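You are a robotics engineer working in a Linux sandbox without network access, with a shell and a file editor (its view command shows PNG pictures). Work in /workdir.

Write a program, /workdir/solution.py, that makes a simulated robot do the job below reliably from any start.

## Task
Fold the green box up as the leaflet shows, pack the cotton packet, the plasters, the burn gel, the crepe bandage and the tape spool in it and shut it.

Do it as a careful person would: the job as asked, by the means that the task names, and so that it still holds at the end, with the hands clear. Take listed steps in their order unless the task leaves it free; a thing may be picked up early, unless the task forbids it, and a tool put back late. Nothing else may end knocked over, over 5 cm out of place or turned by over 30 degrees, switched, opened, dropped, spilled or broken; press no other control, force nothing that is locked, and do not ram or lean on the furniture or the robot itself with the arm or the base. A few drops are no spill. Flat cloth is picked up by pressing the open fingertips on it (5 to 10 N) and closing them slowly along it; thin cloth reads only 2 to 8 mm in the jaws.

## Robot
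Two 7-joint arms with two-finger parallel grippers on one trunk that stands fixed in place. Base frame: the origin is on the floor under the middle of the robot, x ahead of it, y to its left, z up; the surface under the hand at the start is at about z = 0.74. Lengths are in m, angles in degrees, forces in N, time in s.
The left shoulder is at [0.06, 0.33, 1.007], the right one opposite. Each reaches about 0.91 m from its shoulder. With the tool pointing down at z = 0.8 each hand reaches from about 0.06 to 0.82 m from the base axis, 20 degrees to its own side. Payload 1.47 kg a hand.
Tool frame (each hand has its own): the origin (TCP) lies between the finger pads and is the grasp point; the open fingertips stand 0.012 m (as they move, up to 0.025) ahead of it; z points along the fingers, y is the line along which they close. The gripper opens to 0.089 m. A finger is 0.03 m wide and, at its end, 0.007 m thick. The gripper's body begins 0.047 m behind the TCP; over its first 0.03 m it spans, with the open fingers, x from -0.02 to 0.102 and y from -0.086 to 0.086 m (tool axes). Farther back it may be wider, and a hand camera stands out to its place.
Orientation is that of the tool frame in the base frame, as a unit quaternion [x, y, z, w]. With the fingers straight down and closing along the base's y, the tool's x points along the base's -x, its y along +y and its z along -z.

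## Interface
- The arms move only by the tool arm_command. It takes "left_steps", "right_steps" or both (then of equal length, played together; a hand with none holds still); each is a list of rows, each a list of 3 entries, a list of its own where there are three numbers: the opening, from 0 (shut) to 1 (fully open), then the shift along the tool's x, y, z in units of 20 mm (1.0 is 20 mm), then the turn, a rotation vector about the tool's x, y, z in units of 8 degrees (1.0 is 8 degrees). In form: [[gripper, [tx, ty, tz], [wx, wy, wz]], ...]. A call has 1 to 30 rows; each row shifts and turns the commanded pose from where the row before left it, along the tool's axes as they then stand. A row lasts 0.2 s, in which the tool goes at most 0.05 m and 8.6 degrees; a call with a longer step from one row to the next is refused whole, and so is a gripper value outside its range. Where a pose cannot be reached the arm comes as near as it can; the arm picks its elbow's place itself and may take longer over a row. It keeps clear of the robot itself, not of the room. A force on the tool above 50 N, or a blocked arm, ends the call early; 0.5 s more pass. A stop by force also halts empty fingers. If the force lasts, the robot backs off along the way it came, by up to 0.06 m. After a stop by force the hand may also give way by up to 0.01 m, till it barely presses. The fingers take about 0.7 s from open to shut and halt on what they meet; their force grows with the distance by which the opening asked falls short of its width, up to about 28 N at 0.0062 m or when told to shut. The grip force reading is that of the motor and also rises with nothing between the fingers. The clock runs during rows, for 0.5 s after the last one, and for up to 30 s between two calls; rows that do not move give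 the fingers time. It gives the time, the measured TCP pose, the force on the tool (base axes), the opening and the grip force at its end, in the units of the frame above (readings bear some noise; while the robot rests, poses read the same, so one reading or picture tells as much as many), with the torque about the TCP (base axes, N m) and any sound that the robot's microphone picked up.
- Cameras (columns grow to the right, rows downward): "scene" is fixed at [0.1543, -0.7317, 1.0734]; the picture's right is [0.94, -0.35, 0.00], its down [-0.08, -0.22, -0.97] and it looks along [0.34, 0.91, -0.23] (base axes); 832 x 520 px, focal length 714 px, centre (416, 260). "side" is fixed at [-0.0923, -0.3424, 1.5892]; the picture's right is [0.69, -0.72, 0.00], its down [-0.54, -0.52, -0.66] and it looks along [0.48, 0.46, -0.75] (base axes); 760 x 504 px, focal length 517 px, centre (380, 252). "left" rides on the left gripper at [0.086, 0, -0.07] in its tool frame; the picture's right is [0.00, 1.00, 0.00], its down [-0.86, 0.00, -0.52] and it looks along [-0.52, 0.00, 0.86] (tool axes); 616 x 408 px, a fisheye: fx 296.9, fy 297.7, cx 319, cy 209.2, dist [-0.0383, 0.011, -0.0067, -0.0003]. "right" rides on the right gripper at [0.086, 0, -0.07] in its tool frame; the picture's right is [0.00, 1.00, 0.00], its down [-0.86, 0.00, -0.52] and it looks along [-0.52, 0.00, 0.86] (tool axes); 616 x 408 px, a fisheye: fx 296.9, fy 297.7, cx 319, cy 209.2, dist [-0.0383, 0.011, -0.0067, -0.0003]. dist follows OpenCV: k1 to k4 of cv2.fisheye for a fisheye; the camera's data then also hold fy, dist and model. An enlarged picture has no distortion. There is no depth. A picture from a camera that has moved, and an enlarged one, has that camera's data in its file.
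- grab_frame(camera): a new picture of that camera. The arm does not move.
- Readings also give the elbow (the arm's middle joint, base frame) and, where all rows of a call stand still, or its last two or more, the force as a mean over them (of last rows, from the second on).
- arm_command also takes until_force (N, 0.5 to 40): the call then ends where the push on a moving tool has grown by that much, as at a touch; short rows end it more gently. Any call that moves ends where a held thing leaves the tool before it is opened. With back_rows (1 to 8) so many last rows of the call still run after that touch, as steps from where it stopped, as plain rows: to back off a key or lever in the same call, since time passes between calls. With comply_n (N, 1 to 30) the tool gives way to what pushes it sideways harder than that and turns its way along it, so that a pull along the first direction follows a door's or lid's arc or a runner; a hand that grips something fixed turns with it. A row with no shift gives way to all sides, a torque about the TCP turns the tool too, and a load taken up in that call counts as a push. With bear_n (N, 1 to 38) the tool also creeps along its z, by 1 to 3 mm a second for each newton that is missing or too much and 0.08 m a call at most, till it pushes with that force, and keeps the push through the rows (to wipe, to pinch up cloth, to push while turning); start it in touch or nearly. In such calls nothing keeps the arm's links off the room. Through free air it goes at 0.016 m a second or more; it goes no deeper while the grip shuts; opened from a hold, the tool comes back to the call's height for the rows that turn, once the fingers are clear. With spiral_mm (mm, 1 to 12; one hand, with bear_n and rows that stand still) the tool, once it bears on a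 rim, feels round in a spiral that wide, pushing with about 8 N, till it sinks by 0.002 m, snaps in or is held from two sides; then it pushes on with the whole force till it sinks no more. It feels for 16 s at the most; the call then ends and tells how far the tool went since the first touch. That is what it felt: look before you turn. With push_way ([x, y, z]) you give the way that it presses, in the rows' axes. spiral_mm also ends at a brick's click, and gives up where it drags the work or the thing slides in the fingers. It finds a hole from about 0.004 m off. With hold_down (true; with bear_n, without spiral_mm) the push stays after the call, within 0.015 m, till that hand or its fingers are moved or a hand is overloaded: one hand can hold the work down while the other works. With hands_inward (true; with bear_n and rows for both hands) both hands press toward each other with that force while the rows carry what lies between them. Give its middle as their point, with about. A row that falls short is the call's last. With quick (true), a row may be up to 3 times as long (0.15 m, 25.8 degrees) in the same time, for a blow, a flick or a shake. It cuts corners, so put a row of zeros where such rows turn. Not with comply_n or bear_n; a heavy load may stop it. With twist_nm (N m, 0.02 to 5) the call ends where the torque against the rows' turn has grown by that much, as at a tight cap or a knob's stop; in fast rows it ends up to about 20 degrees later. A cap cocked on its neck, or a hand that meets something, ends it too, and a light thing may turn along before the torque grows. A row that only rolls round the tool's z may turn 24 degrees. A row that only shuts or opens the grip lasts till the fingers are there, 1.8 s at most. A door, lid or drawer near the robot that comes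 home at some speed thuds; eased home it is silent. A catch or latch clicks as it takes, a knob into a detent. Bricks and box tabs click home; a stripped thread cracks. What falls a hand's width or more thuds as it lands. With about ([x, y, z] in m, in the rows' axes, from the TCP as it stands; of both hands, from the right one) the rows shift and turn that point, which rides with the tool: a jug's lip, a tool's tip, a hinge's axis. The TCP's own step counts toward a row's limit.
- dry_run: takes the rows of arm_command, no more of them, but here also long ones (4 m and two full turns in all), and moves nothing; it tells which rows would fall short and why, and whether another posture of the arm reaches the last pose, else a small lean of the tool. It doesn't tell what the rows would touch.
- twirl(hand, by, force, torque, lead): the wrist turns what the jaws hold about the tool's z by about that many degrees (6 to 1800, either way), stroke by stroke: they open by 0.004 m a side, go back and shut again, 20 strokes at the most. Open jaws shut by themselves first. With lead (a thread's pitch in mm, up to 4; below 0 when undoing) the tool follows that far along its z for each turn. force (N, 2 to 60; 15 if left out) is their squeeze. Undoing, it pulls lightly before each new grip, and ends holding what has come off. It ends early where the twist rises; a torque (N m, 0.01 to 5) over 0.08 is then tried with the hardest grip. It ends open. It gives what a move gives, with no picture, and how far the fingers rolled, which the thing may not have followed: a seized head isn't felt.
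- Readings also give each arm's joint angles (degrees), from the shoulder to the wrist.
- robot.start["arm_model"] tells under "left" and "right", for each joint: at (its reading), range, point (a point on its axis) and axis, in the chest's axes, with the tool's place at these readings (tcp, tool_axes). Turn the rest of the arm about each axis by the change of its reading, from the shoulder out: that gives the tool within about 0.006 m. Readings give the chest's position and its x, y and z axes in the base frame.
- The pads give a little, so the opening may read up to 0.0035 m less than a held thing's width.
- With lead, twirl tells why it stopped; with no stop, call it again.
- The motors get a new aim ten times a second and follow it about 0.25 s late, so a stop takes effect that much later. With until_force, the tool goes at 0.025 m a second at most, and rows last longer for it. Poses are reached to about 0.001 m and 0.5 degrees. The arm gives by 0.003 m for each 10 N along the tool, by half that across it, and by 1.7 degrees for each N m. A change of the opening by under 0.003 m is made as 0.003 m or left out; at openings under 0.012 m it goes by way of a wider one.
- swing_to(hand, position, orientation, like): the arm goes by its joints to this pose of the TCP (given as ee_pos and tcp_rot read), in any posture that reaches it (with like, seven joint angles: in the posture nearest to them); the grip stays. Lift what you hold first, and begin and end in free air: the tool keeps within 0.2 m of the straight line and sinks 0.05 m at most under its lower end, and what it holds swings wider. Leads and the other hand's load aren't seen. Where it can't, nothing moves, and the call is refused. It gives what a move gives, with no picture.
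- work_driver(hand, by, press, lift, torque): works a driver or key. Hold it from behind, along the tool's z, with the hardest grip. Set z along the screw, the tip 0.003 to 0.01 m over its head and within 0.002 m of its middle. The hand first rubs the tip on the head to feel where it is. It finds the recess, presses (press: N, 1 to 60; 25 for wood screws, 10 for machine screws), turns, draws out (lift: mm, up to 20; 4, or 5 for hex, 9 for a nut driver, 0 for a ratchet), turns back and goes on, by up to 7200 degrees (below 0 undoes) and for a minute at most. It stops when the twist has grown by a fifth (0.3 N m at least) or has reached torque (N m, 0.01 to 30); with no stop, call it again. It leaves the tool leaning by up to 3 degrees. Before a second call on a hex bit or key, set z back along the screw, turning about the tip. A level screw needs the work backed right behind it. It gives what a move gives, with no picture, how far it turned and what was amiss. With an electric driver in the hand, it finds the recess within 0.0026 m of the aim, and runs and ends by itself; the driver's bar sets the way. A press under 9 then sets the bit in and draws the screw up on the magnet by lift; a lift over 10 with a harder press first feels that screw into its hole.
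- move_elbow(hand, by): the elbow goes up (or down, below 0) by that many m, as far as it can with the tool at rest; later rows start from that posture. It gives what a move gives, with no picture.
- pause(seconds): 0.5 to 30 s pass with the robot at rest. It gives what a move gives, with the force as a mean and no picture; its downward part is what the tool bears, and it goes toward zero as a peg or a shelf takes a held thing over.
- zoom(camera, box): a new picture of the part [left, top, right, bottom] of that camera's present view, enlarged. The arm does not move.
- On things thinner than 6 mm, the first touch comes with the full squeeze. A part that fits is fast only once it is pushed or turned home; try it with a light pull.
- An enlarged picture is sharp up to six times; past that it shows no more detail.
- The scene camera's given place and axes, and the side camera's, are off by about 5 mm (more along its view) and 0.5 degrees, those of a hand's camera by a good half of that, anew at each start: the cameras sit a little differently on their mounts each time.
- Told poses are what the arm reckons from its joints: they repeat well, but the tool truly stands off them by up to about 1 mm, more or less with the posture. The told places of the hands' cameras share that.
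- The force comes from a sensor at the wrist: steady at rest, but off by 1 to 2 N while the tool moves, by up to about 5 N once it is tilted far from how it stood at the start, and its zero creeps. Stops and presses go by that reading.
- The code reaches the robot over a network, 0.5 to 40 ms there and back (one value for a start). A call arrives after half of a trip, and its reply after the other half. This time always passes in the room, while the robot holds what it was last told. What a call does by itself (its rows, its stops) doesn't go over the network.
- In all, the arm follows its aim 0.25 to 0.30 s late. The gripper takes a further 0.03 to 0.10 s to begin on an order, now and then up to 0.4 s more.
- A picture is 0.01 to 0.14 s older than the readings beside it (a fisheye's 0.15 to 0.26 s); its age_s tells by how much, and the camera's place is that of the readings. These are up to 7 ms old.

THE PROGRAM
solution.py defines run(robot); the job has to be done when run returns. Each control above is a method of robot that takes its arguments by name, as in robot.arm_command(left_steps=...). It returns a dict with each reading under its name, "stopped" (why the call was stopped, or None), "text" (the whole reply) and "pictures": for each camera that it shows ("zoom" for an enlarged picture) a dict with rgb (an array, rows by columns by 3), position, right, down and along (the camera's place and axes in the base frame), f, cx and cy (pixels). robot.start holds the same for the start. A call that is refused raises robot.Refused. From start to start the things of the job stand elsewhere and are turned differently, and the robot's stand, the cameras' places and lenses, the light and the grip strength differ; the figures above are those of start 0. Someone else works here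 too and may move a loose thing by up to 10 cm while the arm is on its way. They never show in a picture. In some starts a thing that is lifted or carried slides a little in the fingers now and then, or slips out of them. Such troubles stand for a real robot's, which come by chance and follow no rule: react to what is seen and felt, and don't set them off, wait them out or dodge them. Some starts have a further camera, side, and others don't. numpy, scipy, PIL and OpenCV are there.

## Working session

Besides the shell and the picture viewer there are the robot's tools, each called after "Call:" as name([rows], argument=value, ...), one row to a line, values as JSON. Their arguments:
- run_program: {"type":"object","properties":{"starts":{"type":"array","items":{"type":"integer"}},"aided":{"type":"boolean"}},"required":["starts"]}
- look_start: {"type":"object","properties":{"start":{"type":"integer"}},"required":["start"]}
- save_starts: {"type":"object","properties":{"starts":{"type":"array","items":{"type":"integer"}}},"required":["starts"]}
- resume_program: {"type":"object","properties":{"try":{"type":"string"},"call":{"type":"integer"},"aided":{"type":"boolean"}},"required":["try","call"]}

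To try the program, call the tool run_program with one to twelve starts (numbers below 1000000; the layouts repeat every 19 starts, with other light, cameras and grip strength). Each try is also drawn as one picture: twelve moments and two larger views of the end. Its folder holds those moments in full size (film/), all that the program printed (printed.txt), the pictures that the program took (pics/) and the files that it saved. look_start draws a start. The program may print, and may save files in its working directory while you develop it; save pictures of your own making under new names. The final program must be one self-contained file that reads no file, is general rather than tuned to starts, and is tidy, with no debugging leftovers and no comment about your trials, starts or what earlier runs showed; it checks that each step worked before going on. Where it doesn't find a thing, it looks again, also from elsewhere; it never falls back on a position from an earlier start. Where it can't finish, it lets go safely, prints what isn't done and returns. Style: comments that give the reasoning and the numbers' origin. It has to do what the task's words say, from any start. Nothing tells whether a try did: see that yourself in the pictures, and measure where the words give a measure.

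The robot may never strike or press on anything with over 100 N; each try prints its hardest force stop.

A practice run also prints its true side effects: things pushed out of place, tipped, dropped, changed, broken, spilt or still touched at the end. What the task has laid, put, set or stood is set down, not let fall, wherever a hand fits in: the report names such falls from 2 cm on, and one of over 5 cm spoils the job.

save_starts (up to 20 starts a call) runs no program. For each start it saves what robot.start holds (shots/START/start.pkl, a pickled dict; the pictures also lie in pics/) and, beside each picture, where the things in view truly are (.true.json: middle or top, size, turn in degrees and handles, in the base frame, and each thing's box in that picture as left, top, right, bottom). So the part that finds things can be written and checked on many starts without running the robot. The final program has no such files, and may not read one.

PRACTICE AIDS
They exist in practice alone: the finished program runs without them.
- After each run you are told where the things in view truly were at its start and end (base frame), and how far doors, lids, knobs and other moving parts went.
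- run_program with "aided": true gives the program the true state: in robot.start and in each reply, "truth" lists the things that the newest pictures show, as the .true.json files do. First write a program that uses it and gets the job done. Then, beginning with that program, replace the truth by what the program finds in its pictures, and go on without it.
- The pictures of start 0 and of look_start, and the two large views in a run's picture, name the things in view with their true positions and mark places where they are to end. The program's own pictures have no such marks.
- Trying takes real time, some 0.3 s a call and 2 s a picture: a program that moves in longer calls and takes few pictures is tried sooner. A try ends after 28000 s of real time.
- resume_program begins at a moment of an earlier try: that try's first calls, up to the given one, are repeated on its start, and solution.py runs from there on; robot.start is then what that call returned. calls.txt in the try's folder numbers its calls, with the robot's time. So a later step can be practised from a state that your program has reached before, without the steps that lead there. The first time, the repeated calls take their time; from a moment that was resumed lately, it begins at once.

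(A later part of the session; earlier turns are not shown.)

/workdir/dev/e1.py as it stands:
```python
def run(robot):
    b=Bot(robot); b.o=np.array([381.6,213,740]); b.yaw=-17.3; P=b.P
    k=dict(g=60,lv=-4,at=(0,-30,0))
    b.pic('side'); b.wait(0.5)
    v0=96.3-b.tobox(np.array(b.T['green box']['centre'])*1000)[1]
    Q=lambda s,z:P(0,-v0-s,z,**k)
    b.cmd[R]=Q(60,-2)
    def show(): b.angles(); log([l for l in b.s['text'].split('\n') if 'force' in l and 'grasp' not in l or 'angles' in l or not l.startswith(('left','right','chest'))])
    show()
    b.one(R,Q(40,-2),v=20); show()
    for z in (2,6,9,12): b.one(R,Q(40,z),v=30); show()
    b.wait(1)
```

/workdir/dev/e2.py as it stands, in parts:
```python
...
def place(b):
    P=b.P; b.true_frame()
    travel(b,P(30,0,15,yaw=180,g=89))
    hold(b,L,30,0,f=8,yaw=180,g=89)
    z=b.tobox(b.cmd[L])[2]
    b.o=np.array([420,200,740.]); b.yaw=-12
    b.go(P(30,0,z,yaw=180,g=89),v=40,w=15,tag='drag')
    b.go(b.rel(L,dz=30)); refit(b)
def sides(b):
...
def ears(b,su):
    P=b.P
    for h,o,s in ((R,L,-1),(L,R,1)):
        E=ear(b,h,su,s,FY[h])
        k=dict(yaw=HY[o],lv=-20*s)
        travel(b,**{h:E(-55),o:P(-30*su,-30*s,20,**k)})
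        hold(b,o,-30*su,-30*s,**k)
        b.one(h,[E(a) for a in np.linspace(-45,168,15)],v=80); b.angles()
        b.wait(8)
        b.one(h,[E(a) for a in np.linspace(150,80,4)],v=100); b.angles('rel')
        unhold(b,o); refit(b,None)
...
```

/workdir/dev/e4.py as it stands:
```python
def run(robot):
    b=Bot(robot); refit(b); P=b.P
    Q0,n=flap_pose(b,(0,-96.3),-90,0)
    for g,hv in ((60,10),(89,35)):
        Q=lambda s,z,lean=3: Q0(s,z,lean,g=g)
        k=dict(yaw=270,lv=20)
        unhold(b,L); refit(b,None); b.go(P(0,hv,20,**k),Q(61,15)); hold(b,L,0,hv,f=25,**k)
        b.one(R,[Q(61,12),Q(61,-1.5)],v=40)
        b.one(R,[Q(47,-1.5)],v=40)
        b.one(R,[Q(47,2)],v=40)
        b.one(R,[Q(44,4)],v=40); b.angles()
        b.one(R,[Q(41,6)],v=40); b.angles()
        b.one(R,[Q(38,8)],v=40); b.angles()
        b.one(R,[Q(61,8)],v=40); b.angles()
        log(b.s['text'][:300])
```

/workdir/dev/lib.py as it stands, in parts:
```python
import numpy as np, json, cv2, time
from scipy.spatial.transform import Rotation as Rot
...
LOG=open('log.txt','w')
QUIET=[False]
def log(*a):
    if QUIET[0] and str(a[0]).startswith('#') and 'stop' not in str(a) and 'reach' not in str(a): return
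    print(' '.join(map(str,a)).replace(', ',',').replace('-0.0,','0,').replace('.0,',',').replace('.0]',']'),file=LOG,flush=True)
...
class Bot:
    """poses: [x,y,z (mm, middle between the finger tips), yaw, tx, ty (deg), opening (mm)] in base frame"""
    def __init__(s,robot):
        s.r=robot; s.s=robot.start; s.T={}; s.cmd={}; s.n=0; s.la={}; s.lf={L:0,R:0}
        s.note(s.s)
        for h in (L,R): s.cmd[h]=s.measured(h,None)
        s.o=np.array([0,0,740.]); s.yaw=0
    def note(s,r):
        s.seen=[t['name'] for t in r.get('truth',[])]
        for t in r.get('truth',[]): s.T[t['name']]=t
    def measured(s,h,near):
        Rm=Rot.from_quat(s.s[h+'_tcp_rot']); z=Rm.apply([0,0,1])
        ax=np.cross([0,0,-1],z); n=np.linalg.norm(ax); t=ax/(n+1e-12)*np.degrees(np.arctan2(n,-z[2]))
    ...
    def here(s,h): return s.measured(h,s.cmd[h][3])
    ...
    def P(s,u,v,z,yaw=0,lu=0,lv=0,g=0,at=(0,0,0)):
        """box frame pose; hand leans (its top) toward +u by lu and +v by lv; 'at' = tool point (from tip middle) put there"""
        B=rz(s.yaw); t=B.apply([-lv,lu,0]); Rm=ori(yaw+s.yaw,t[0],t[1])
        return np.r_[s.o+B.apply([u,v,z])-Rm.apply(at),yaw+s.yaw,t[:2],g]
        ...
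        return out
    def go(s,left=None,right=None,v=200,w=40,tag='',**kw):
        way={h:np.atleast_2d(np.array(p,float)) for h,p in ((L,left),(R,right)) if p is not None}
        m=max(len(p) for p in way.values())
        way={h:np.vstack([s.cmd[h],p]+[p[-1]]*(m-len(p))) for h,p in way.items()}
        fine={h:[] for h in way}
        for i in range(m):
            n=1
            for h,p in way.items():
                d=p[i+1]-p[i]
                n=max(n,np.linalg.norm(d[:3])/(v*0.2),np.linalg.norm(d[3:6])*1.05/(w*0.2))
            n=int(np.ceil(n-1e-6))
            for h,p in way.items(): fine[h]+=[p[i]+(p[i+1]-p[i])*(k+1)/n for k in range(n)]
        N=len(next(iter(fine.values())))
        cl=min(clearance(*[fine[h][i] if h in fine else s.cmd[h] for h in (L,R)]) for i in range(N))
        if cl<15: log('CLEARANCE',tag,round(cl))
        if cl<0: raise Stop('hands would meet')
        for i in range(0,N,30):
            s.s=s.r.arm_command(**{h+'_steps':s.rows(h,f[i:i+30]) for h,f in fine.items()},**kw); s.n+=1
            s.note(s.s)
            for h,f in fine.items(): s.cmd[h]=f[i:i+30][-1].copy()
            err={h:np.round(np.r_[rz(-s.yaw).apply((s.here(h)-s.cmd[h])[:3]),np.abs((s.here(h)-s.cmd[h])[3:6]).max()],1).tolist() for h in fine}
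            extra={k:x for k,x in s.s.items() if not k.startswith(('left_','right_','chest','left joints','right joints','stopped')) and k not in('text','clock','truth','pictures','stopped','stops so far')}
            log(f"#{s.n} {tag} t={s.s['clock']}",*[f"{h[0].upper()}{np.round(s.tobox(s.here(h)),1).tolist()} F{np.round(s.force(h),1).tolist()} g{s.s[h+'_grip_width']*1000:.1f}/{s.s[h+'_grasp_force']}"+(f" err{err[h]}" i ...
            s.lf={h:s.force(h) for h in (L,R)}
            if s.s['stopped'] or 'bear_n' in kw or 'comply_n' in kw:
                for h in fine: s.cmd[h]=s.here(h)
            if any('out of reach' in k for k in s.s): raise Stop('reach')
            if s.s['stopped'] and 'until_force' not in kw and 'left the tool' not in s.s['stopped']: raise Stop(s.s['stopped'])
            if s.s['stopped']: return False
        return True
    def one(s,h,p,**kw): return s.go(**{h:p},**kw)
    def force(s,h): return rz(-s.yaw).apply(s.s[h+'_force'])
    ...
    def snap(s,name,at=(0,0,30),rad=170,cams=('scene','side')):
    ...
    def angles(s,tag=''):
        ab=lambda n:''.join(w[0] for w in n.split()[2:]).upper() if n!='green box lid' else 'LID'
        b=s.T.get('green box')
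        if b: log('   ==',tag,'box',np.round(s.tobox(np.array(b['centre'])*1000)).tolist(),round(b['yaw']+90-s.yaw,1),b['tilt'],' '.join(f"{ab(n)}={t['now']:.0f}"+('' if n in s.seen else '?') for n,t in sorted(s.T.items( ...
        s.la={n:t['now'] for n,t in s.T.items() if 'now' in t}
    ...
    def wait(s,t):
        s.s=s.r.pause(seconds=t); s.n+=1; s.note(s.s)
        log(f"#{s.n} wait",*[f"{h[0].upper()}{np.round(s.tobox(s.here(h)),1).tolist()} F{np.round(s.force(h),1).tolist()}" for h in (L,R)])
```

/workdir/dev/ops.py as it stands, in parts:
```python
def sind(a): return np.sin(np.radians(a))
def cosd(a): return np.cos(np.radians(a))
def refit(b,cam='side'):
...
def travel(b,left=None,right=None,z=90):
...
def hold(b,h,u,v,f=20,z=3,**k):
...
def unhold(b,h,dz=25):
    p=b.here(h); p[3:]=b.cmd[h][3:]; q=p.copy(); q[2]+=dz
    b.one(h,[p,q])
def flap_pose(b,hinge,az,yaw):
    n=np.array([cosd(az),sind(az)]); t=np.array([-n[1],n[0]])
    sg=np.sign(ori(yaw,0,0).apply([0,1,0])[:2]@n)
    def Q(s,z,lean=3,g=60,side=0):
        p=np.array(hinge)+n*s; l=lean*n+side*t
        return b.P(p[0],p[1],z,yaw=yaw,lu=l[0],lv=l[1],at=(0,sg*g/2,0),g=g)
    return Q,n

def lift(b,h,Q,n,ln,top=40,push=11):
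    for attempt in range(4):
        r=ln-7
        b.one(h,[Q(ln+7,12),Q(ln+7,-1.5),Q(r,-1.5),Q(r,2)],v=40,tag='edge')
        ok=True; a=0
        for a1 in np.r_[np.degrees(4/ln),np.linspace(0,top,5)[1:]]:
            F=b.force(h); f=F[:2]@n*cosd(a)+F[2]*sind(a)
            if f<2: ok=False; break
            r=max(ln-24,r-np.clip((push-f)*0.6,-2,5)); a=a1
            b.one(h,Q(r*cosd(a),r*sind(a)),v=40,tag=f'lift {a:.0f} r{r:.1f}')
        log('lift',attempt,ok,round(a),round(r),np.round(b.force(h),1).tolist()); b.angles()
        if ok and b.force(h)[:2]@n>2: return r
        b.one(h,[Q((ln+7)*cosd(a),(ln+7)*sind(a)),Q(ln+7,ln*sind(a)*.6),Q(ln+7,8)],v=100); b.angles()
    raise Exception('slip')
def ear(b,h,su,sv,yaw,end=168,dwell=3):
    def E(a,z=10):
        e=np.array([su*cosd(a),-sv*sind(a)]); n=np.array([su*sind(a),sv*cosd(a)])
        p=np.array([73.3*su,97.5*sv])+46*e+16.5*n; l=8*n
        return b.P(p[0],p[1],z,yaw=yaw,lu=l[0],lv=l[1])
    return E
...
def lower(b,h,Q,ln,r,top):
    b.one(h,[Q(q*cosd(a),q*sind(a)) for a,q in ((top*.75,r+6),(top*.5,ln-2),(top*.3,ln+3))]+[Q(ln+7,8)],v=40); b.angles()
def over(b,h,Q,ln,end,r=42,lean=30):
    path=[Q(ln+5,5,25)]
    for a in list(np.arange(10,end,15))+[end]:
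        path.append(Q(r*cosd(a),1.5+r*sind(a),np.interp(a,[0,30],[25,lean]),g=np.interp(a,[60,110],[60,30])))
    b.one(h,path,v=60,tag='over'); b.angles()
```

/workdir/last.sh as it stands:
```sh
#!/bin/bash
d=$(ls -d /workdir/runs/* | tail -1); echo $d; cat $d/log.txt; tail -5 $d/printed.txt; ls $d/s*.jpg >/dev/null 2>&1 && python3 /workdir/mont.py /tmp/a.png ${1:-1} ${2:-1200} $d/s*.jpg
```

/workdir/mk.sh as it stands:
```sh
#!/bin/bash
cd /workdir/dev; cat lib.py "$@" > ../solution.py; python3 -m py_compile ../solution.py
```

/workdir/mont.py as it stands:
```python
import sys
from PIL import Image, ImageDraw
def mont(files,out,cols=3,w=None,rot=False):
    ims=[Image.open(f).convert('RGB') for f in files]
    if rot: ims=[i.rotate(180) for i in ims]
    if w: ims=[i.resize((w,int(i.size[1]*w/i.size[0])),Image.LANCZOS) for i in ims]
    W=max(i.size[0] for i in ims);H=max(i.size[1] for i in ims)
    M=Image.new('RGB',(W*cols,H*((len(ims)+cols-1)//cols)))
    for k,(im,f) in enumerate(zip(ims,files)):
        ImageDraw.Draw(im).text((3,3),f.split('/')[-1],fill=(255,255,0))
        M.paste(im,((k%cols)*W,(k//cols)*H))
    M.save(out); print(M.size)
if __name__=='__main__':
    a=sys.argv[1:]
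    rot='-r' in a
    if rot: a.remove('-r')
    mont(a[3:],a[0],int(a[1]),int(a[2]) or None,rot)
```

Call:
resume_program(try="024_start0", call=26, aided=true)

```text
start 0: the program crashed; ended at 53 s after 4 calls; force stops 1, the hardest at 57 N; side effects: aid box is still touched; picture: runs/025_start0/film.png
truly, at the start (base frame, m): green box middle [0.381, 0.213, 0.741], turned -107.0 degrees; cotton packet middle [0.455, -0.082, 0.761], turned -82.0 degrees; green box inside top [0.383, 0.213, 0.743], turned -107.0 degrees; plasters middle [0.373, -0.172, 0.759], turned -96.0 degrees; burn gel middle [0.265, -0.123, 0.76], turned -86.0 degrees; crepe bandage middle [0.455, -0.178, 0.761], turned -90.0 degrees; tape spool middle [0.358, -0.074, 0.758], turned -90.0 degrees; goods board middle [0.363, -0.124, 0.744], turned -90.0 degrees; green box back wall middle [0.48, 0.183, 0.741], turned to -0.0 degrees (shut 90.0, open 0.0); green box left side middle [0.418, 0.331, 0.741], turned to 0.0 degrees (shut 90.0, open 0.0); green box front wall middle [0.283, 0.244, 0.741], turned to -0.0 degrees (shut 90.0, open 0.0); green box right side middle [0.345, 0.095, 0.741], turned to 0.0 degrees (shut 90.0, open 0.0); green box left back ear middle [0.516, 0.3, 0.741], turned to 0.0 degrees (shut 90.0, open 0.0); green box right back ear middle [0.443, 0.065, 0.741], turned to 0.0 degrees (shut 90.0, open 0.0); green box wall top middle [0.254, 0.253, 0.741], turned to -0.0 degrees (shut 90.0, open 0.0); green box right lid wing middle [0.544, 0.045, 0.741], turned to 0.0 degrees (shut 90.0, open 0.0)
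truly, at the end (base frame, m): green box middle [0.416, 0.199, 0.741], turned -104.0 degrees; cotton packet middle [0.455, -0.082, 0.761], turned -82.0 degrees; green box inside top [0.418, 0.198, 0.743], turned -104.0 degrees; plasters middle [0.373, -0.172, 0.759], turned -96.0 degrees; burn gel middle [0.265, -0.123, 0.76], turned -86.0 degrees; crepe bandage middle [0.455, -0.178, 0.761], turned -90.0 degrees; tape spool middle [0.358, -0.074, 0.758], turned -90.0 degrees; green box right side middle [0.387, 0.079, 0.742], turned to 0.0 degrees (shut 90.0, open 0.0); green box left side middle [0.439, 0.291, 0.768], turned to 93.6 degrees (shut 90.0, open 0.0); green box front wall middle [0.316, 0.223, 0.742], turned to 0.1 degrees (shut 90.0, open 0.0); green box right back ear middle [0.486, 0.055, 0.742], turned to 0.0 degrees (shut 90.0, open 0.0); green box right front ear middle [0.287, 0.104, 0.742], turned to 0.0 degrees (shut 90.0, open 0.0); green box back wall middle [0.517, 0.174, 0.742], turned to 0.0 degrees (shut 90.0, open 0.0); green box left front ear middle [0.349, 0.331, 0.769], turned to -37.6 degrees (shut 90.0, open 0.0); green box wall top middle [0.287, 0.23, 0.742], turned to -0.0 degrees (shut 90.0, open 0.0); green box left back ear middle [0.537, 0.285, 0.769], turned to -37.6 degrees (shut 90.0, open 0.0)
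truly, parts that move: green box back wall turns from 90 (shut) to 0 (open) degrees: -0 at the start, -0 to -0 on the way, 0 at the end; green box left side turns from 90 (shut) to 0 (open) degrees: 0 at the start, 0 to 157.8 on the way, 93.6 at the end; green box front wall turns from 90 (shut) to 0 (open) degrees: -0 at the start, -0 to 0.1 on the way, 0.1 at the end; green box right side turns from 90 (shut) to 0 (open) degrees: 0 at the start, 0 to 0 on the way, 0 at the end; green box left back ear turns from 90 (shut) to 0 (open) degrees: 0 at the start, -68.3 to 0 on the way, -37.6 at the end; green box right back ear turns from 90 (shut) to 0 (open) degrees: 0 at the start, 0 to 0 on the way, 0 at the end; green box wall top turns from 90 (shut) to 0 (open) degrees: -0 at the start, -0 to -0 on the way, -0 at the end; green box right lid wing turns from 90 (shut) to 0 (open) degrees: 0 at the start, 0 to 0 on the way, 0 at the end
Traceback (most recent call last):
  File "solution.py", line 210, in run
    unhold(b,L); refit(b,None); b.go(P(0,hv,20,**k),Q(61,15)); hold(b,L,0,hv,f=25,**k)
                                                               ~~~~^^^^^^^^^^^^^^^^^^^
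  File "solution.py", line 157, in hold
    b.one(h,b.P(u,v,z+low-f*0.3,**k),v=40)
    ~~~~~^^^^^^^^^^^^^^^^^^^^^^^^^^^^^^^^^
  File "solution.py", line 95, in one
    def one(s,h,p,**kw): return s.go(**{h:p},**kw)
                                ~~~~^^^^^^^^^^^^^^
  File "solution.py", line 92, in go
    if s.s['stopped'] and 'until_force' not in kw and 'left the tool' not in s.s['stopped']: raise Stop(s.s['stopped'])
                                                                                             ^^^^^^^^^^^^^^^^^^^^^^^^^^
<run_path>.Stop: stopped in row 3 (left hand): the force on the tool passed its limit at 57 N (the readings are from after the stop); the commanded pose is now the measured one
```

```bash
cd /workdir && ./last.sh 1 1200 | grep -v '^left_\|^right_'
```

```text
/workdir/runs/025_start0
frame [417.8,198.6,740] -13.9
#2  t=51.0 L[-5.9,9.6,19.1] F[-0.4,-0.1,0] g0.0/20.8 err[-6.4,-0.5,-13,1]  
frame [415.8,198.8,740] -13.7
#3  t=51.7 L[-6.1,9.4,7.7] F[0,0.7,0.7] g0.0/20.3 err[-6.1,-0.6,-12.3,0.9] R[0.5,-126.8,16.3] F[-0.1,0,-0.6] g60.0/0.1  
#4  t=53.0 L[-4.7,9.6,8] F[0.4,-0.3,2.8] g0.0/21.6 stopped in row 3 (left hand): the force on the tool passed its limit at 57 N (the readings are from after the stop) 
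                                ~~~~^^^^^^^^^^^^^^
  File "solution.py", line 92, in go
    if s.s['stopped'] and 'until_force' not in kw and 'left the tool' not in s.s['stopped']: raise Stop(s.s['stopped'])
                                                                                             ^^^^^^^^^^^^^^^^^^^^^^^^^^
<run_path>.Stop: stopped in row 3 (left hand): the force on the tool passed its limit at 57 N (the readings are from after the stop); the commanded pose is now the measured one
```

```bash
cd /workdir && python3 - <<'E'
s=open('dev/lib.py').read()
s=s.replace("""        s.o=np.array([0,0,740.]); s.yaw=0
""","""        s.o=np.array([0,0,740.]); s.yaw=0
        s.cf=open('cmds.txt','w')
        if RESUME:
            for l in RESUME: print(json.dumps(l),file=s.cf,flush=True)
            s.cmd={L:np.array(RESUME[-1][1]),R:np.array(RESUME[-1][2])}
""")
s=s.replace("""            if any('out of reach' in k""","""            if s.s['stopped']: s.cmd={h:s.here(h) for h in (L,R)}
            print(json.dumps([s.s['clock'],s.cmd[L].round(2).tolist(),s.cmd[R].round(2).tolist()]),file=s.cf,flush=True)
            if any('out of reach' in k""")
s=s.replace("QUIET=[False]","QUIET=[False]; RESUME=None")
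open('dev/lib.py','w').write(s)
open('res.py','w').write('''import sys,json,glob,os,subprocess
t,call=sys.argv[1],int(sys.argv[2])
d=glob.glob(f'/workdir/runs/{t}*')[0]
clock=float(open(d+'/calls.txt').read().splitlines()[call-1].split()[1])
subprocess.run(['/workdir/mk.sh']+sys.argv[3:])
if os.path.exists(d+'/cmds.txt'):
    ls=[l for l in map(json.loads,open(d+'/cmds.txt')) if l[0]<=clock+0.11]
    open('/workdir/solution.py','a').write(f'\\nRESUME={ls[-1:]}\\n'); print(d,clock,ls[-1][0])
''')
s=open('dev/e4.py').read()
s=s.replace("unhold(b,L); refit(b,None); b.go(P(0,hv,20,**k),Q(61,15));","unhold(b,L); refit(b,None); b.go(P(0,hv,20,**k),Q(61,15));")
open('dev/e4.py','w').write(s)
E
./mk.sh ops.py e4.py
```

```text
(no output)
```

Call:
resume_program(try="024_start0", call=23, aided=true)

```text
start 0: the program ran to its end; ended at 71 s after 26 calls; force stops 0; side effects: aid box is still touched; picture: runs/026_start0/film.png
truly, at the start (base frame, m): green box middle [0.381, 0.213, 0.741], turned -107.0 degrees; cotton packet middle [0.455, -0.082, 0.761], turned -82.0 degrees; green box inside top [0.383, 0.213, 0.743], turned -107.0 degrees; plasters middle [0.373, -0.172, 0.759], turned -96.0 degrees; burn gel middle [0.265, -0.123, 0.76], turned -86.0 degrees; crepe bandage middle [0.455, -0.178, 0.761], turned -90.0 degrees; tape spool middle [0.358, -0.074, 0.758], turned -90.0 degrees; goods board middle [0.363, -0.124, 0.744], turned -90.0 degrees; green box back wall middle [0.48, 0.183, 0.741], turned to -0.0 degrees (shut 90.0, open 0.0); green box left side middle [0.418, 0.331, 0.741], turned to 0.0 degrees (shut 90.0, open 0.0); green box front wall middle [0.283, 0.244, 0.741], turned to -0.0 degrees (shut 90.0,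 open 0.0); green box right side middle [0.345, 0.095, 0.741], turned to 0.0 degrees (shut 90.0, open 0.0); green box left back ear middle [0.516, 0.3, 0.741], turned to 0.0 degrees (shut 90.0, open 0.0); green box right back ear middle [0.443, 0.065, 0.741], turned to 0.0 degrees (shut 90.0, open 0.0); green box wall top middle [0.254, 0.253, 0.741], turned to -0.0 degrees (shut 90.0, open 0.0); green box right lid wing middle [0.544, 0.045, 0.741], turned to 0.0 degrees (shut 90.0, open 0.0)
truly, at the end (base frame, m): green box middle [0.422, 0.208, 0.741], turned -103.0 degrees; cotton packet middle [0.455, -0.082, 0.761], turned -82.0 degrees; green box inside top [0.423, 0.207, 0.743], turned -103.0 degrees; plasters middle [0.373, -0.172, 0.759], turned -96.0 degrees; burn gel middle [0.265, -0.123, 0.76], turned -86.0 degrees; crepe bandage middle [0.455, -0.178, 0.761], turned -90.0 degrees; tape spool middle [0.358, -0.074, 0.758], turned -90.0 degrees; green box right side middle [0.393, 0.088, 0.742], turned to 0.5 degrees (shut 90.0, open 0.0); green box left side middle [0.444, 0.3, 0.768], turned to 93.4 degrees (shut 90.0, open 0.0); green box right front ear middle [0.293, 0.112, 0.742], turned to 0.0 degrees (shut 90.0, open 0.0); green box right back ear middle [0.493, 0.064, 0.742], turned to 0.0 degrees (shut 90.0, open 0.0); green box front wall middle [0.321, 0.232, 0.742], turned to 0.1 degrees (shut 90.0, open 0.0); green box back wall middle [0.522, 0.184, 0.742], turned to 0.0 degrees (shut 90.0, open 0.0); green box left front ear middle [0.354, 0.34, 0.769], turned to -37.6 degrees (shut 90.0, open 0.0); green box left back ear middle [0.542, 0.295, 0.769], turned to -37.6 degrees (shut 90.0, open 0.0); green box wall top middle [0.292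, 0.238, 0.742], turned to -0.0 degrees (shut 90.0, open 0.0)
truly, parts that move: green box back wall turns from 90 (shut) to 0 (open) degrees: -0 at the start, -0 to -0 on the way, 0 at the end; green box left side turns from 90 (shut) to 0 (open) degrees: 0 at the start, 0 to 157.8 on the way, 93.4 at the end; green box front wall turns from 90 (shut) to 0 (open) degrees: -0 at the start, -0 to 0.1 on the way, 0.1 at the end; green box right side turns from 90 (shut) to 0 (open) degrees: 0 at the start, 0 to 4.1 on the way, 0.5 at the end; green box left back ear turns from 90 (shut) to 0 (open) degrees: 0 at the start, -68.3 to 0 on the way, -37.6 at the end; green box right back ear turns from 90 (shut) to 0 (open) degrees: 0 at the start, 0 to 0 on the way, 0 at the end; green box wall top turns from 90 (shut) to 0 (open) degrees: -0 at the start, -0 to -0 on the way, -0 at the end; green box right lid wing turns from 90 (shut) to 0 (open) degrees: 0 at the start, 0 to 0 on the way, 0 at the end
```

```bash
cd /workdir && ./last.sh 1 1200 | grep -v '^left_\|^right_'
```

```text
/workdir/runs/026_start0
frame [417.2,198.6,740] -13.9
#2  t=48.5 L[-0.4,10.4,45.2] F[-0.2,0.3,-0.1] g0.0/20.8  
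frame [417.2,198.6,740] -13.9
#3  t=49.2 L[-0.1,9.4,20.7] F[-0.3,0.4,-0.3] g0.0/20.4 R[0.1,-126.8,17.7] F[-0.3,0.1,-0.3] g60.0/0.1  
hold left 6 [1.4,9.1,7.1] [-1.7,0.2,25.7]
#7  t=53.0 R[-0.2,-126.8,1.7] F[0.5,-0.1,1.3] g60.0/0.3 err[-0.2,0.6,1.7,0.2]  
#8  t=54.5 R[-0.2,-117.9,1] F[-1.6,-11.9,5.6] g62.1/6.9 err[-0.2,-4.6,1,0.8]  
#9  t=55.3 R[-0.4,-118.2,1.3] F[-1,-9.6,0.4] g60.9/4.9 err[-0.4,-4.9,-2.2,1]  
#10  t=56.4 L[1.4,10.7,7.7] F[-1.3,0.8,3.7] g0.0/21.0 R[-0.2,-116.2,3.5] F[0,-0.2,-0.2] g59.1/0.1 stopped in row 1 (right hand): the held thing left the tool 
   ==  box [1,4,1] -0.1 0 LBE=-38 LFE=-38 LS=94
#11  t=57.4 R[0.3,-107.4,7.2] F[-0.1,0.1,-0.3] g59.1/0.0  
   ==  box [1,4,1] -0.1 0 
#12  t=58.1 R[0.5,-104.7,8.6] F[0.2,0,-0.3] g59.1/0.0  
   ==  box [1,4,1] -0.1 0 
#13  t=59.3 R[-0.1,-127.3,9.1] F[0,0,-0.3] g59.1/0.0  
   ==  box [1,3,1] -0.1 0 
clock: 59.3
#14  t=60.2 L[0.8,11.1,31.3] F[-0.8,-0.2,-0.3] g0.0/21.0 err[-0.8,0.6,-1.3,0.2]  
frame [418.8,201.4,740] -13.9
#15  t=61.0 L[0.3,35.2,18.7] F[-0.2,0.3,0] g0.0/20.4 err[0.3,0.2,-1.3,0.2] R[1.5,-113.2,17.1] F[0.2,0,-0.2] g88.8/0.1 err[1.5,-0.3,-0.3,0.2]  
hold left 19 [1.4,35.2,7.3] [0.7,-0.7,22.1]
#20  t=65.5 R[0,-112.6,2.3] F[0.1,0.1,3.2] g89.1/0.4 err[0,0.2,1.4,0.3]  
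#21  t=66.5 R[0.7,-104.1,1.4] F[-1.4,-12.2,9] g89.1/0.2 err[0.7,-5.3,0.6,1.2]  
#22  t=67.2 R[0.6,-104.1,1.6] F[-0.5,-9.4,2.7] g89.1/0.1 err[0.6,-5.2,-2.7,1.1]  
#23  t=68.0 L[0.5,37.4,7.4] F[-1.1,2.8,23.2] g0.0/22.1 R[0.8,-101.1,2.8] F[-0.5,-6.9,-0.7] g88.8/0.1 err[0.8,-5.2,-3.5,0.8]  
   ==  box [1,4,1] -0.1 0 RS=1
#24  t=68.8 R[1.1,-100.1,3.6] F[-0.5,-11.9,-0.7] g89.1/0.3 err[1.1,-7.3,-4.7,1]  
   ==  box [1,4,1] -0.1 0 RS=2
#25  t=69.5 R[1.6,-97.6,5.3] F[0.3,-13.1,-0.5] g89.1/0.1 err[1.6,-7.8,-5,1]  
   ==  box [2,7,1] 0.9 0 RS=4
#26  t=70.7 R[0.8,-113.6,9.8] F[0,0,0] g88.8/0.2  
   ==  box [2,7,1] 0.9 0 RS=0
clock: 70.7
```

```bash
cd /workdir && python3 - <<'E'
s=open('dev/lib.py').read()
s=s.replace("""    def go(s,left=None,right=None,v=200,w=40,tag='',**kw):
""","""    def go(s,left=None,right=None,v=200,w=40,tag='',carry=False,**kw):
        before={h:s.cmd[h].copy() for h in (L,R)}
""")
s=s.replace("""            if s.s['stopped']: return False
""","""            if s.s['stopped'] and 'left the tool' in s.s['stopped'] and not carry:
                k=i+int(re.search(r'row (\\d+)',s.s['stopped']).group(1))-1
                return s.go(**{h:fine[h][k:] if h in fine else before[h] for h in (L,R)},v=max(v,50),w=w,tag=tag)
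            if s.s['stopped']: return False
""").replace("import numpy as np,","import re, numpy as np,")
open('dev/lib.py','w').write(s)
s=open('dev/ops.py').read()
a=s.index('def lift'); c=s.index('def ear(')
s=s[:a]+'''def lift(b,h,Q,n,ln,top=40,push=10.5):
    for attempt in range(4):
        r=ln-6
        b.one(h,[Q(ln+8,12),Q(ln+8,-1.5),Q(r,-1.5),Q(r,3)],v=40,tag='edge')
        ok=True; a=0
        for a1 in np.r_[np.degrees(3/ln),np.linspace(0,top,5)[1:]]:
            F=b.force(h); f=F[:2]@n*cosd(a)+F[2]*sind(a)
            if f<2 and a>5: ok=False; break
            r=max(ln-24,r-np.clip((push-f)*0.6,-2,5)); a=a1
            sag=np.clip(b.cmd[h][2]-b.here(h)[2],0,5)
            b.one(h,Q(r*cosd(a),r*sind(a)+sag),v=40,tag=f'lift {a:.0f} r{r:.1f}')
        log('lift',attempt,ok,round(a),round(r),np.round(b.force(h),1).tolist()); b.angles()
        if ok and b.force(h)[:2]@n>2: return r
        b.one(h,[Q((ln+8)*cosd(a),(ln+8)*sind(a)),Q(ln+8,ln*sind(a)*.6),Q(ln+8,8)],v=100); b.angles()
    raise Exception('slip')
'''+s[c:]
s=s.replace("def Q(s,z,lean=3,g=60,side=0)","def Q(s,z,lean=3,g=89,side=0)").replace("[60,110],[60,30]","[50,110],[89,30]")
open('dev/ops.py','w').write(s)
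s=open('dev/e2.py').read()
s=s.replace("-10*s","-35*s").replace("54,166","54,163").replace("f=25","f=27")
open('dev/e2.py','w').write(s)
E
./mk.sh ops.py e2.py
```

```text
(no output)
```

Call:
run_program(starts=[0], aided=true)

```text
start 0: the program ran to its end; ended at 124 s after 60 calls; force stops 0; side effects: aid box is still touched; picture: runs/027_start0/film.png
truly, at the start (base frame, m): green box middle [0.381, 0.213, 0.741], turned -107.0 degrees; cotton packet middle [0.455, -0.082, 0.761], turned -82.0 degrees; green box inside top [0.383, 0.213, 0.743], turned -107.0 degrees; plasters middle [0.373, -0.172, 0.759], turned -96.0 degrees; burn gel middle [0.265, -0.123, 0.76], turned -86.0 degrees; crepe bandage middle [0.455, -0.178, 0.761], turned -90.0 degrees; tape spool middle [0.358, -0.074, 0.758], turned -90.0 degrees; goods board middle [0.363, -0.124, 0.744], turned -90.0 degrees; green box back wall middle [0.48, 0.183, 0.741], turned to -0.0 degrees (shut 90.0, open 0.0); green box left side middle [0.418, 0.331, 0.741], turned to 0.0 degrees (shut 90.0, open 0.0); green box front wall middle [0.283, 0.244, 0.741], turned to -0.0 degrees (shut 90.0, open 0.0); green box right side middle [0.345, 0.095, 0.741], turned to 0.0 degrees (shut 90.0, open 0.0); green box left back ear middle [0.516, 0.3, 0.741], turned to 0.0 degrees (shut 90.0, open 0.0); green box right back ear middle [0.443, 0.065, 0.741], turned to 0.0 degrees (shut 90.0, open 0.0); green box wall top middle [0.254, 0.253, 0.741], turned to -0.0 degrees (shut 90.0, open 0.0); green box right lid wing middle [0.544, 0.045, 0.741], turned to 0.0 degrees (shut 90.0, open 0.0)
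truly, at the end (base frame, m): green box middle [0.422, 0.206, 0.741], turned -104.0 degrees; cotton packet middle [0.455, -0.082, 0.761], turned -82.0 degrees; green box inside top [0.424, 0.206, 0.743], turned -104.0 degrees; plasters middle [0.373, -0.172, 0.759], turned -96.0 degrees; burn gel middle [0.265, -0.123, 0.76], turned -86.0 degrees; crepe bandage middle [0.455, -0.178, 0.761], turned -90.0 degrees; tape spool middle [0.358, -0.074, 0.758], turned -90.0 degrees; green box inner wall middle [0.264, 0.244, 0.742], turned to 0.0 degrees (shut 90.0, open 0.0); green box wall top middle [0.293, 0.238, 0.742], turned to 0.0 degrees (shut 90.0, open 0.0); green box back wall middle [0.523, 0.182, 0.742], turned to 0.0 degrees (shut 90.0, open 0.0); green box front wall middle [0.322, 0.23, 0.742], turned to -0.0 degrees (shut 90.0, open 0.0); green box left back ear middle [0.544, 0.296, 0.767], turned to -37.2 degrees (shut 90.0, open 0.0); green box left side middle [0.446, 0.301, 0.768], turned to 86.3 degrees (shut 90.0, open 0.0); green box right front ear middle [0.338, 0.154, 0.771], turned to 96.7 degrees (shut 90.0, open 0.0); green box left front ear middle [0.371, 0.29, 0.77], turned to 96.6 degrees (shut 90.0, open 0.0); green box lid middle [0.618, 0.158, 0.742], turned to -0.0 degrees (shut 90.0, open 0.0)
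truly, parts that move: green box back wall turns from 90 (shut) to 0 (open) degrees: -0 at the start, -0 to -0 on the way, 0 at the end; green box left side turns from 90 (shut) to 0 (open) degrees: 0 at the start, 0 to 157.7 on the way, 86.3 at the end; green box front wall turns from 90 (shut) to 0 (open) degrees: -0 at the start, -0 to 0.1 on the way, -0 at the end; green box right side turns from 90 (shut) to 0 (open) degrees: 0 at the start, 0 to 153.6 on the way, 83.7 at the end; green box left back ear turns from 90 (shut) to 0 (open) degrees: 0 at the start, -68 to 0 on the way, -37.2 at the end; green box right back ear turns from 90 (shut) to 0 (open) degrees: 0 at the start, -54.7 to 0.1 on the way, -28.4 at the end; green box wall top turns from 90 (shut) to 0 (open) degrees: -0 at the start, -0 to -0 on the way, 0 at the end; green box right lid wing turns from 90 (shut) to 0 (open) degrees: 0 at the start, 0 to 0 on the way, 0 at the end
```

```bash
cd /workdir && ./last.sh 1 1200
```

```text
/workdir/runs/027_start0
hold left 4 [30.4,0.2,2.8] [0.4,-0.2,5.9]
#5 drag t=9.8 L[30.5,0.1,2.6] F[-2.5,0.6,6.7] g89.1/1.3 err[0.5,0.1,3.4,0.3]  
#6  t=10.6 L[29.2,0.2,28.9] F[0.1,0.2,-0.3] g88.8/0.1  
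frame [417.8,201,740] -13.7
hold right 12 [-0.7,-33.5,7.5] [0.2,-0.8,25.6]
lift 0 True 42 48 [-0.4,9.9,3.1]
   ==  box [0,1,1] -0.3 0 LS=40
   ==  box [0,1,1] -0.3 0 LS=15
#20 over t=31.1 L[2.2,52.6,26.5] F[-4.2,14.6,10.3] g32.7/5.0 err[2.2,9.5,5.2,0.7]  
   ==  box [0,0,1] -0.3 0 LBE=-28 LFE=-28 LS=148
#21 wait L[2.2,46.6,24.6] F[-0.9,5.3,6.7] R[-0.4,-34.8,7.4] F[0,-2.7,26.9]
#22  t=43.4 L[0.6,102,67.8] F[-0.2,0,-0.1] g30.3/0.1  
   == rel box [0,0,1] -0.3 0 LBE=-37 LFE=-37 LS=94
#23  t=44.4 R[-0.3,-35.2,32.8] F[0.5,-0.4,-0.6] g0.0/20.7  
frame [418,200.4,740] -13.9
hold left 27 [0.8,34.9,7.1] [-1.8,-0.7,25.9]
CLEARANCE lift 42 r44.3 14
lift 0 True 42 44 [-0.7,-11.7,3.7]
   ==  box [2,2,1] -0.1 0 RS=37
   ==  box [2,2,1] -0.1 0 RS=14
#35 over t=63.3 L[1.5,38.3,7.1] F[-0.8,5.2,24.1] g0.0/22.0 R[0.1,-49.8,22.4] F[-1.4,-15.1,7.2] g32.7/5.6 err[0.1,-6.7,1.1,0.4]  
   ==  box [2,5,1] -0.1 0 RBE=-28 RFE=-28 RS=147
#36 wait L[1.4,38.4,7.1] F[-0.9,5,24.3] R[0.3,-45,23.8] F[-0.1,-6.8,5.7]
#37  t=76.4 R[0,-102.8,67.4] F[0.4,0.2,-0.6] g30.0/0.0  
   == rel box [2,5,1] -0.1 0 LBE=-37 LFE=-37 LS=93 RBE=-28 RFE=-28 RS=91
#38  t=77.4 L[1.6,38.4,32.1] F[0,1.1,0.1] g0.0/22.8  
frame [420.8,205,740] -13.7
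hold left 42 [30.6,30.2,7.3] [-0.3,-1.3,17.9]
CLEARANCE  10
#43  t=85.5 R[-31.8,-71.2,9.7] F[-0.4,0.7,0.1] g0.0/22.3  
   ==  box [0,0,1] -0.3 0 RFE=163 RS=84
#44 wait L[30.6,30.3,7.3] F[-0.2,-1.2,18] R[-32,-71.4,9.8] F[-0.4,0.8,0.3]
CLEARANCE  10
#45  t=95.4 R[-97.3,-55.4,9.3] F[-0.1,0.2,-0.4] g0.0/22.5  
   == rel box [0,0,1] -0.3 0 LBE=-37 LFE=-37 LS=93 RBE=-28? RFE=97 RS=84
#46  t=96.4 L[30.5,29.8,31.7] F[-0.1,-0.2,0.1] g0.0/22.4  
frame [421,205,740] -13.7
hold right 50 [30.9,-28.6,7.5] [0.2,-0.5,18.6]
#51  t=106.7 L[-31.4,71.4,10.3] F[-0.4,-0.2,0.5] g0.0/22.8  
   ==  box [1,1,1] -0.3 0 LFE=163 LS=87
#52 wait L[-31.8,71.4,10.2] F[-0.3,-0.1,0.4] R[30.9,-28.5,7.5] F[0.2,0,18.4]
#53  t=116.6 L[-97,55.1,9.5] F[0.1,0,0] g0.0/22.7  
   == rel box [1,1,1] -0.3 0 LBE=-37? LFE=97 LS=86 RBE=-28 RFE=97 RS=84
#54  t=118.3 R[30.6,-28.6,31.7] F[0.4,-0.2,-0.4] g0.0/22.7  
frame [421.6,206,740] -13.5
hold left 58 [56.4,24.7,7.8] [-1,-0.7,26.5]
   == ears box [0,0,1] -0.5 0 LBE=-37 LFE=97 LS=86 RBE=-28? RFE=97 RS=84?
(1200, 386)
```

```bash
cd /workdir && cat > dev/e3.py <<'E'
def front_up(b):
    Q,n=flap_pose(b,(-77,-10),180,90)
    QUIET[0]=True
    r=lift(b,R,Q,n,111,top=32,push=10)
    lower(b,R,Q,111,r,32)
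    r=lift(b,R,Q,n,111,top=26,push=6)
    QUIET[0]=False
    def A(a):
        d=np.interp(a,[26,40,70],[0,3,10]); l=np.interp(a,[26,45,70],[3,15,20])
        return Q(100*cosd(a),100*sind(a)-d,l,g=np.interp(a,[30,80],[89,55]))
    b.one(R,[A(a) for a in range(30,86,5)]+[Q(-10,85,20,g=55)],v=50,w=15); b.angles()
    return Q
def run(robot):
    b=Bot(robot); refit(b); P=b.P
    Q=front_up(b)
    b.one(R,Q(-25,78,20,g=50),v=40); b.angles()
    b.one(R,Q(-35,66,20,g=45),v=40); b.angles()
    b.one(R,Q(-37,54,15,g=40),v=40); b.snap('roll',at=(-60,0,50),rad=130)
E
python3 res.py 027 58 ops.py e3.py
```

```text
/workdir/runs/027_start0 123.9 123.9
```

Call:
resume_program(try="027_start0", call=58, aided=true)

```text
start 0: the program ran to its end; ended at 146 s after 22 calls; force stops 0; side effects: aid box is still touched; aid box inner is still touched; picture: runs/028_start0/film.png
truly, at the start (base frame, m): green box middle [0.381, 0.213, 0.741], turned -107.0 degrees; cotton packet middle [0.455, -0.082, 0.761], turned -82.0 degrees; green box inside top [0.383, 0.213, 0.743], turned -107.0 degrees; plasters middle [0.373, -0.172, 0.759], turned -96.0 degrees; burn gel middle [0.265, -0.123, 0.76], turned -86.0 degrees; crepe bandage middle [0.455, -0.178, 0.761], turned -90.0 degrees; tape spool middle [0.358, -0.074, 0.758], turned -90.0 degrees; goods board middle [0.363, -0.124, 0.744], turned -90.0 degrees; green box back wall middle [0.48, 0.183, 0.741], turned to -0.0 degrees (shut 90.0, open 0.0); green box left side middle [0.418, 0.331, 0.741], turned to 0.0 degrees (shut 90.0, open 0.0); green box front wall middle [0.283, 0.244, 0.741], turned to -0.0 degrees (shut 90.0, open 0.0); green box right side middle [0.345, 0.095, 0.741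], turned to 0.0 degrees (shut 90.0, open 0.0); green box left back ear middle [0.516, 0.3, 0.741], turned to 0.0 degrees (shut 90.0, open 0.0); green box right back ear middle [0.443, 0.065, 0.741], turned to 0.0 degrees (shut 90.0, open 0.0); green box wall top middle [0.254, 0.253, 0.741], turned to -0.0 degrees (shut 90.0, open 0.0); green box right lid wing middle [0.544, 0.045, 0.741], turned to 0.0 degrees (shut 90.0, open 0.0)
truly, at the end (base frame, m): green box middle [0.424, 0.206, 0.741], turned -103.0 degrees; cotton packet middle [0.455, -0.082, 0.761], turned -82.0 degrees; green box inside top [0.426, 0.205, 0.743], turned -103.0 degrees; plasters middle [0.373, -0.172, 0.759], turned -96.0 degrees; burn gel middle [0.265, -0.123, 0.76], turned -86.0 degrees; crepe bandage middle [0.455, -0.178, 0.761], turned -90.0 degrees; tape spool middle [0.358, -0.074, 0.758], turned -90.0 degrees; green box inner wall middle [0.382, 0.216, 0.801], turned to 16.1 degrees (shut 90.0, open 0.0); green box wall top middle [0.354, 0.222, 0.796], turned to 64.3 degrees (shut 90.0, open 0.0); green box back wall middle [0.525, 0.182, 0.741], turned to 0.0 degrees (shut 90.0, open 0.0); green box front wall middle [0.35, 0.223, 0.768], turned to 91.5 degrees (shut 90.0, open 0.0); green box right front ear middle [0.343, 0.152, 0.771], turned to 102.8 degrees (shut 90.0, open 0.0); green box left back ear middle [0.545, 0.296, 0.767], turned to -37.2 degrees (shut 90.0, open 0.0); green box left side middle [0.447, 0.301, 0.768], turned to 85.9 degrees (shut 90.0, open 0.0); green box left front ear middle [0.382, 0.29, 0.77], turned to 115.5 degrees (shut 90.0, open 0.0); green box right side middle [0.401, 0.109, 0.768], turned to 84.0 degrees (shut 90.0, open 0.0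)
truly, parts that move: green box back wall turns from 90 (shut) to 0 (open) degrees: -0 at the start, -0 to -0 on the way, 0 at the end; green box left side turns from 90 (shut) to 0 (open) degrees: 0 at the start, 0 to 157.7 on the way, 85.9 at the end; green box front wall turns from 90 (shut) to 0 (open) degrees: -0 at the start, -0 to 91.6 on the way, 91.5 at the end; green box right side turns from 90 (shut) to 0 (open) degrees: 0 at the start, 0 to 153.6 on the way, 84 at the end; green box left back ear turns from 90 (shut) to 0 (open) degrees: 0 at the start, -68 to 0 on the way, -37.2 at the end; green box right back ear turns from 90 (shut) to 0 (open) degrees: 0 at the start, -54.7 to 0.1 on the way, -28.4 at the end; green box wall top turns from 90 (shut) to 0 (open) degrees: -0 at the start, -0 to 64.3 on the way, 64.3 at the end; green box right lid wing turns from 90 (shut) to 0 (open) degrees: 0 at the start, 0 to 0 on the way, 0 at the end
```

```bash
cd /workdir && ./last.sh 1 1200
```

```text
/workdir/runs/028_start0
frame [422.3,206.1,740] -13.6
lift 0 True 32 97 [-7.5,-0.5,1.9]
   ==  box [1,0,1] 0.6 0 FW=12 IW=14 LBE=-37 LFE=97 LS=86 RFE=97 WT=20
   ==  box [2,0,1] 0.6 0 FW=0 IW=-0 WT=4
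lift 0 True 26 100 [-4.9,-0.3,0.2]
   ==  box [2,0,1] 0.6 0 FW=13 IW=10 WT=17
#15  t=142.8 R[-42.5,-10.2,93.8] F[-2.3,0.4,0.9] g55.5/0.9 err[-1.3,-0.2,-0.6,0.1]  
   ==  box [2,0,1] 0.6 0 FW=88 IW=6 RS=84 WT=14
#16  t=143.7 R[-32.5,-10.1,88.2] F[-4.7,0.5,3.3] g50.7/2.7 err[-4,-0.1,1.6,0.5]  
   ==  box [2,0,1] 0.6 0 FW=91 IW=11 LFE=108 RFE=100 WT=24
#17  t=144.7 R[-23.8,-10,75.5] F[-4,0.3,3.4] g45.3/1.5 err[-3,0,1.8,0.3]  
   ==  box [2,0,1] 0.6 0 LFE=114 RFE=102 WT=56
#18  t=145.6 R[-25.8,-9.7,65.2] F[-6.5,-4.7,10.4] g41.7/3.6 err[-5.1,0.3,6.1,0.6]  
   == roll box [2,0,1] 0.6 0 FW=92 IW=16 LBE=-37 LFE=116 LS=86 RFE=103 RS=84 WT=64
(1200, 386)
```

View /tmp/a.png

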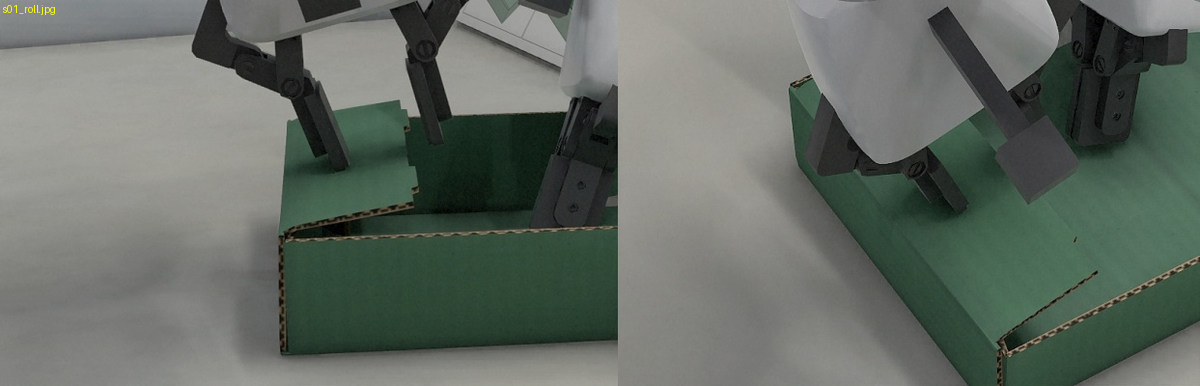

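```bash
cd /workdir && python3 - <<'E'
s=open('dev/e2.py').read()
s=s.replace("        b.wait(8)\n","        b.wait(1)\n")
s=s[:s.index('def run')]+'''def square(b):
    S=lambda s,v: b.P(0,s*(v+15),30,yaw=180+90*s,g=89,lv=4*s)
    travel(b,S(1,115),S(-1,115))
    b.go(S(1,96),S(-1,96),v=30,tag='square'); b.angles()
    b.go(S(1,110),S(-1,110)); b.angles('sq'); refit(b,None)
def chain(a,be,d):
    return np.array([-77-52.5*cosd(a)-d*cosd(a+be),1.5+52.5*sind(a)+d*sind(a+be)])
def front_up(b):
    P=b.P
    Q,n=flap_pose(b,(-77,-10),180,90)
    k=dict(yaw=180,lu=22,lv=15)
    travel(b,P(55,25,20,**k),Q(118,15))
    hold(b,L,55,25,f=27,**k)
    QUIET[0]=True
    r=lift(b,R,Q,n,111,top=32,push=10)
    lower(b,R,Q,111,r,32)
    r=lift(b,R,Q,n,111,top=26,push=8)
    QUIET[0]=False
    def A(a,be,l,g=89):
        u,z=chain(a,be,56); return Q(-77-u-4,z-2,l,g=g)
    for w in ((16,42,3),(22,55,3),(32,68,6),(45,80,10),(60,95,15,70)):
        b.one(R,A(*w),v=40,w=15); b.angles()
    b.snap('hook',at=(-60,0,50),rad=130)
    b.wait(4)
    b.one(R,[A(45,70,10),A(30,50,5),Q(100,85,3)],v=80); b.angles('rel')
def run(robot):
    b=Bot(robot); P=b.P
    QUIET[0]=True
    place(b); sides(b); QUIET[0]=True; ears(b,-1); QUIET[0]=False; square(b); front_up(b)
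'''
open('dev/e2.py','w').write(s)
E
./mk.sh ops.py e2.py
```

```text
(no output)
```

Call:
run_program(starts=[0], aided=true)

```text
start 0: the program ran to its end; ended at 143 s after 81 calls; force stops 0; side effects: aid box is still touched; picture: runs/029_start0/film.png
truly, at the start (base frame, m): green box middle [0.381, 0.213, 0.741], turned -107.0 degrees; cotton packet middle [0.455, -0.082, 0.761], turned -82.0 degrees; green box inside top [0.383, 0.213, 0.743], turned -107.0 degrees; plasters middle [0.373, -0.172, 0.759], turned -96.0 degrees; burn gel middle [0.265, -0.123, 0.76], turned -86.0 degrees; crepe bandage middle [0.455, -0.178, 0.761], turned -90.0 degrees; tape spool middle [0.358, -0.074, 0.758], turned -90.0 degrees; goods board middle [0.363, -0.124, 0.744], turned -90.0 degrees; green box back wall middle [0.48, 0.183, 0.741], turned to -0.0 degrees (shut 90.0, open 0.0); green box left side middle [0.418, 0.331, 0.741], turned to 0.0 degrees (shut 90.0, open 0.0); green box front wall middle [0.283, 0.244, 0.741], turned to -0.0 degrees (shut 90.0, open 0.0); green box right side middle [0.345, 0.095, 0.741], turned to 0.0 degrees (shut 90.0, open 0.0); green box left back ear middle [0.516, 0.3, 0.741], turned to 0.0 degrees (shut 90.0, open 0.0); green box right back ear middle [0.443, 0.065, 0.741], turned to 0.0 degrees (shut 90.0, open 0.0); green box wall top middle [0.254, 0.253, 0.741], turned to -0.0 degrees (shut 90.0, open 0.0); green box right lid wing middle [0.544, 0.045, 0.741], turned to 0.0 degrees (shut 90.0, open 0.0)
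truly, at the end (base frame, m): green box middle [0.42, 0.204, 0.741], turned -103.0 degrees; cotton packet middle [0.455, -0.082, 0.761], turned -82.0 degrees; green box inside top [0.422, 0.204, 0.743], turned -103.0 degrees; plasters middle [0.373, -0.172, 0.759], turned -96.0 degrees; burn gel middle [0.265, -0.123, 0.76], turned -86.0 degrees; crepe bandage middle [0.455, -0.178, 0.761], turned -90.0 degrees; tape spool middle [0.358, -0.074, 0.758], turned -90.0 degrees; green box inner wall middle [0.297, 0.233, 0.802], turned to 1.5 degrees (shut 90.0, open 0.0); green box back wall middle [0.521, 0.18, 0.741], turned to 0.0 degrees (shut 90.0, open 0.0); green box wall top middle [0.301, 0.232, 0.773], turned to 49.0 degrees (shut 90.0, open 0.0); green box left back ear middle [0.541, 0.29, 0.769], turned to -33.0 degrees (shut 90.0, open 0.0); green box left side middle [0.442, 0.297, 0.768], turned to 91.9 degrees (shut 90.0, open 0.0); green box front wall middle [0.324, 0.227, 0.755], turned to 31.4 degrees (shut 90.0, open 0.0); green box right front ear middle [0.334, 0.156, 0.767], turned to 89.4 degrees (shut 90.0, open 0.0); green box left front ear middle [0.364, 0.285, 0.767], turned to 89.1 degrees (shut 90.0, open 0.0); green box right side middle [0.398, 0.111, 0.768], turned to 91.7 degrees (shut 90.0, open 0.0)
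truly, parts that move: green box back wall turns from 90 (shut) to 0 (open) degrees: -0 at the start, -0 to 0.1 on the way, 0 at the end; green box left side turns from 90 (shut) to 0 (open) degrees: 0 at the start, 0 to 156.1 on the way, 91.9 at the end; green box front wall turns from 90 (shut) to 0 (open) degrees: -0 at the start, -0 to 60.2 on the way, 31.4 at the end; green box right side turns from 90 (shut) to 0 (open) degrees: 0 at the start, 0 to 154 on the way, 91.7 at the end; green box left back ear turns from 90 (shut) to 0 (open) degrees: 0 at the start, -62.6 to 0 on the way, -33 at the end; green box right back ear turns from 90 (shut) to 0 (open) degrees: 0 at the start, -55.9 to 0 on the way, -29.1 at the end; green box wall top turns from 90 (shut) to 0 (open) degrees: -0 at the start, -0 to 87.7 on the way, 49 at the end; green box right lid wing turns from 90 (shut) to 0 (open) degrees: 0 at the start, 0 to 0 on the way, 0 at the end
```

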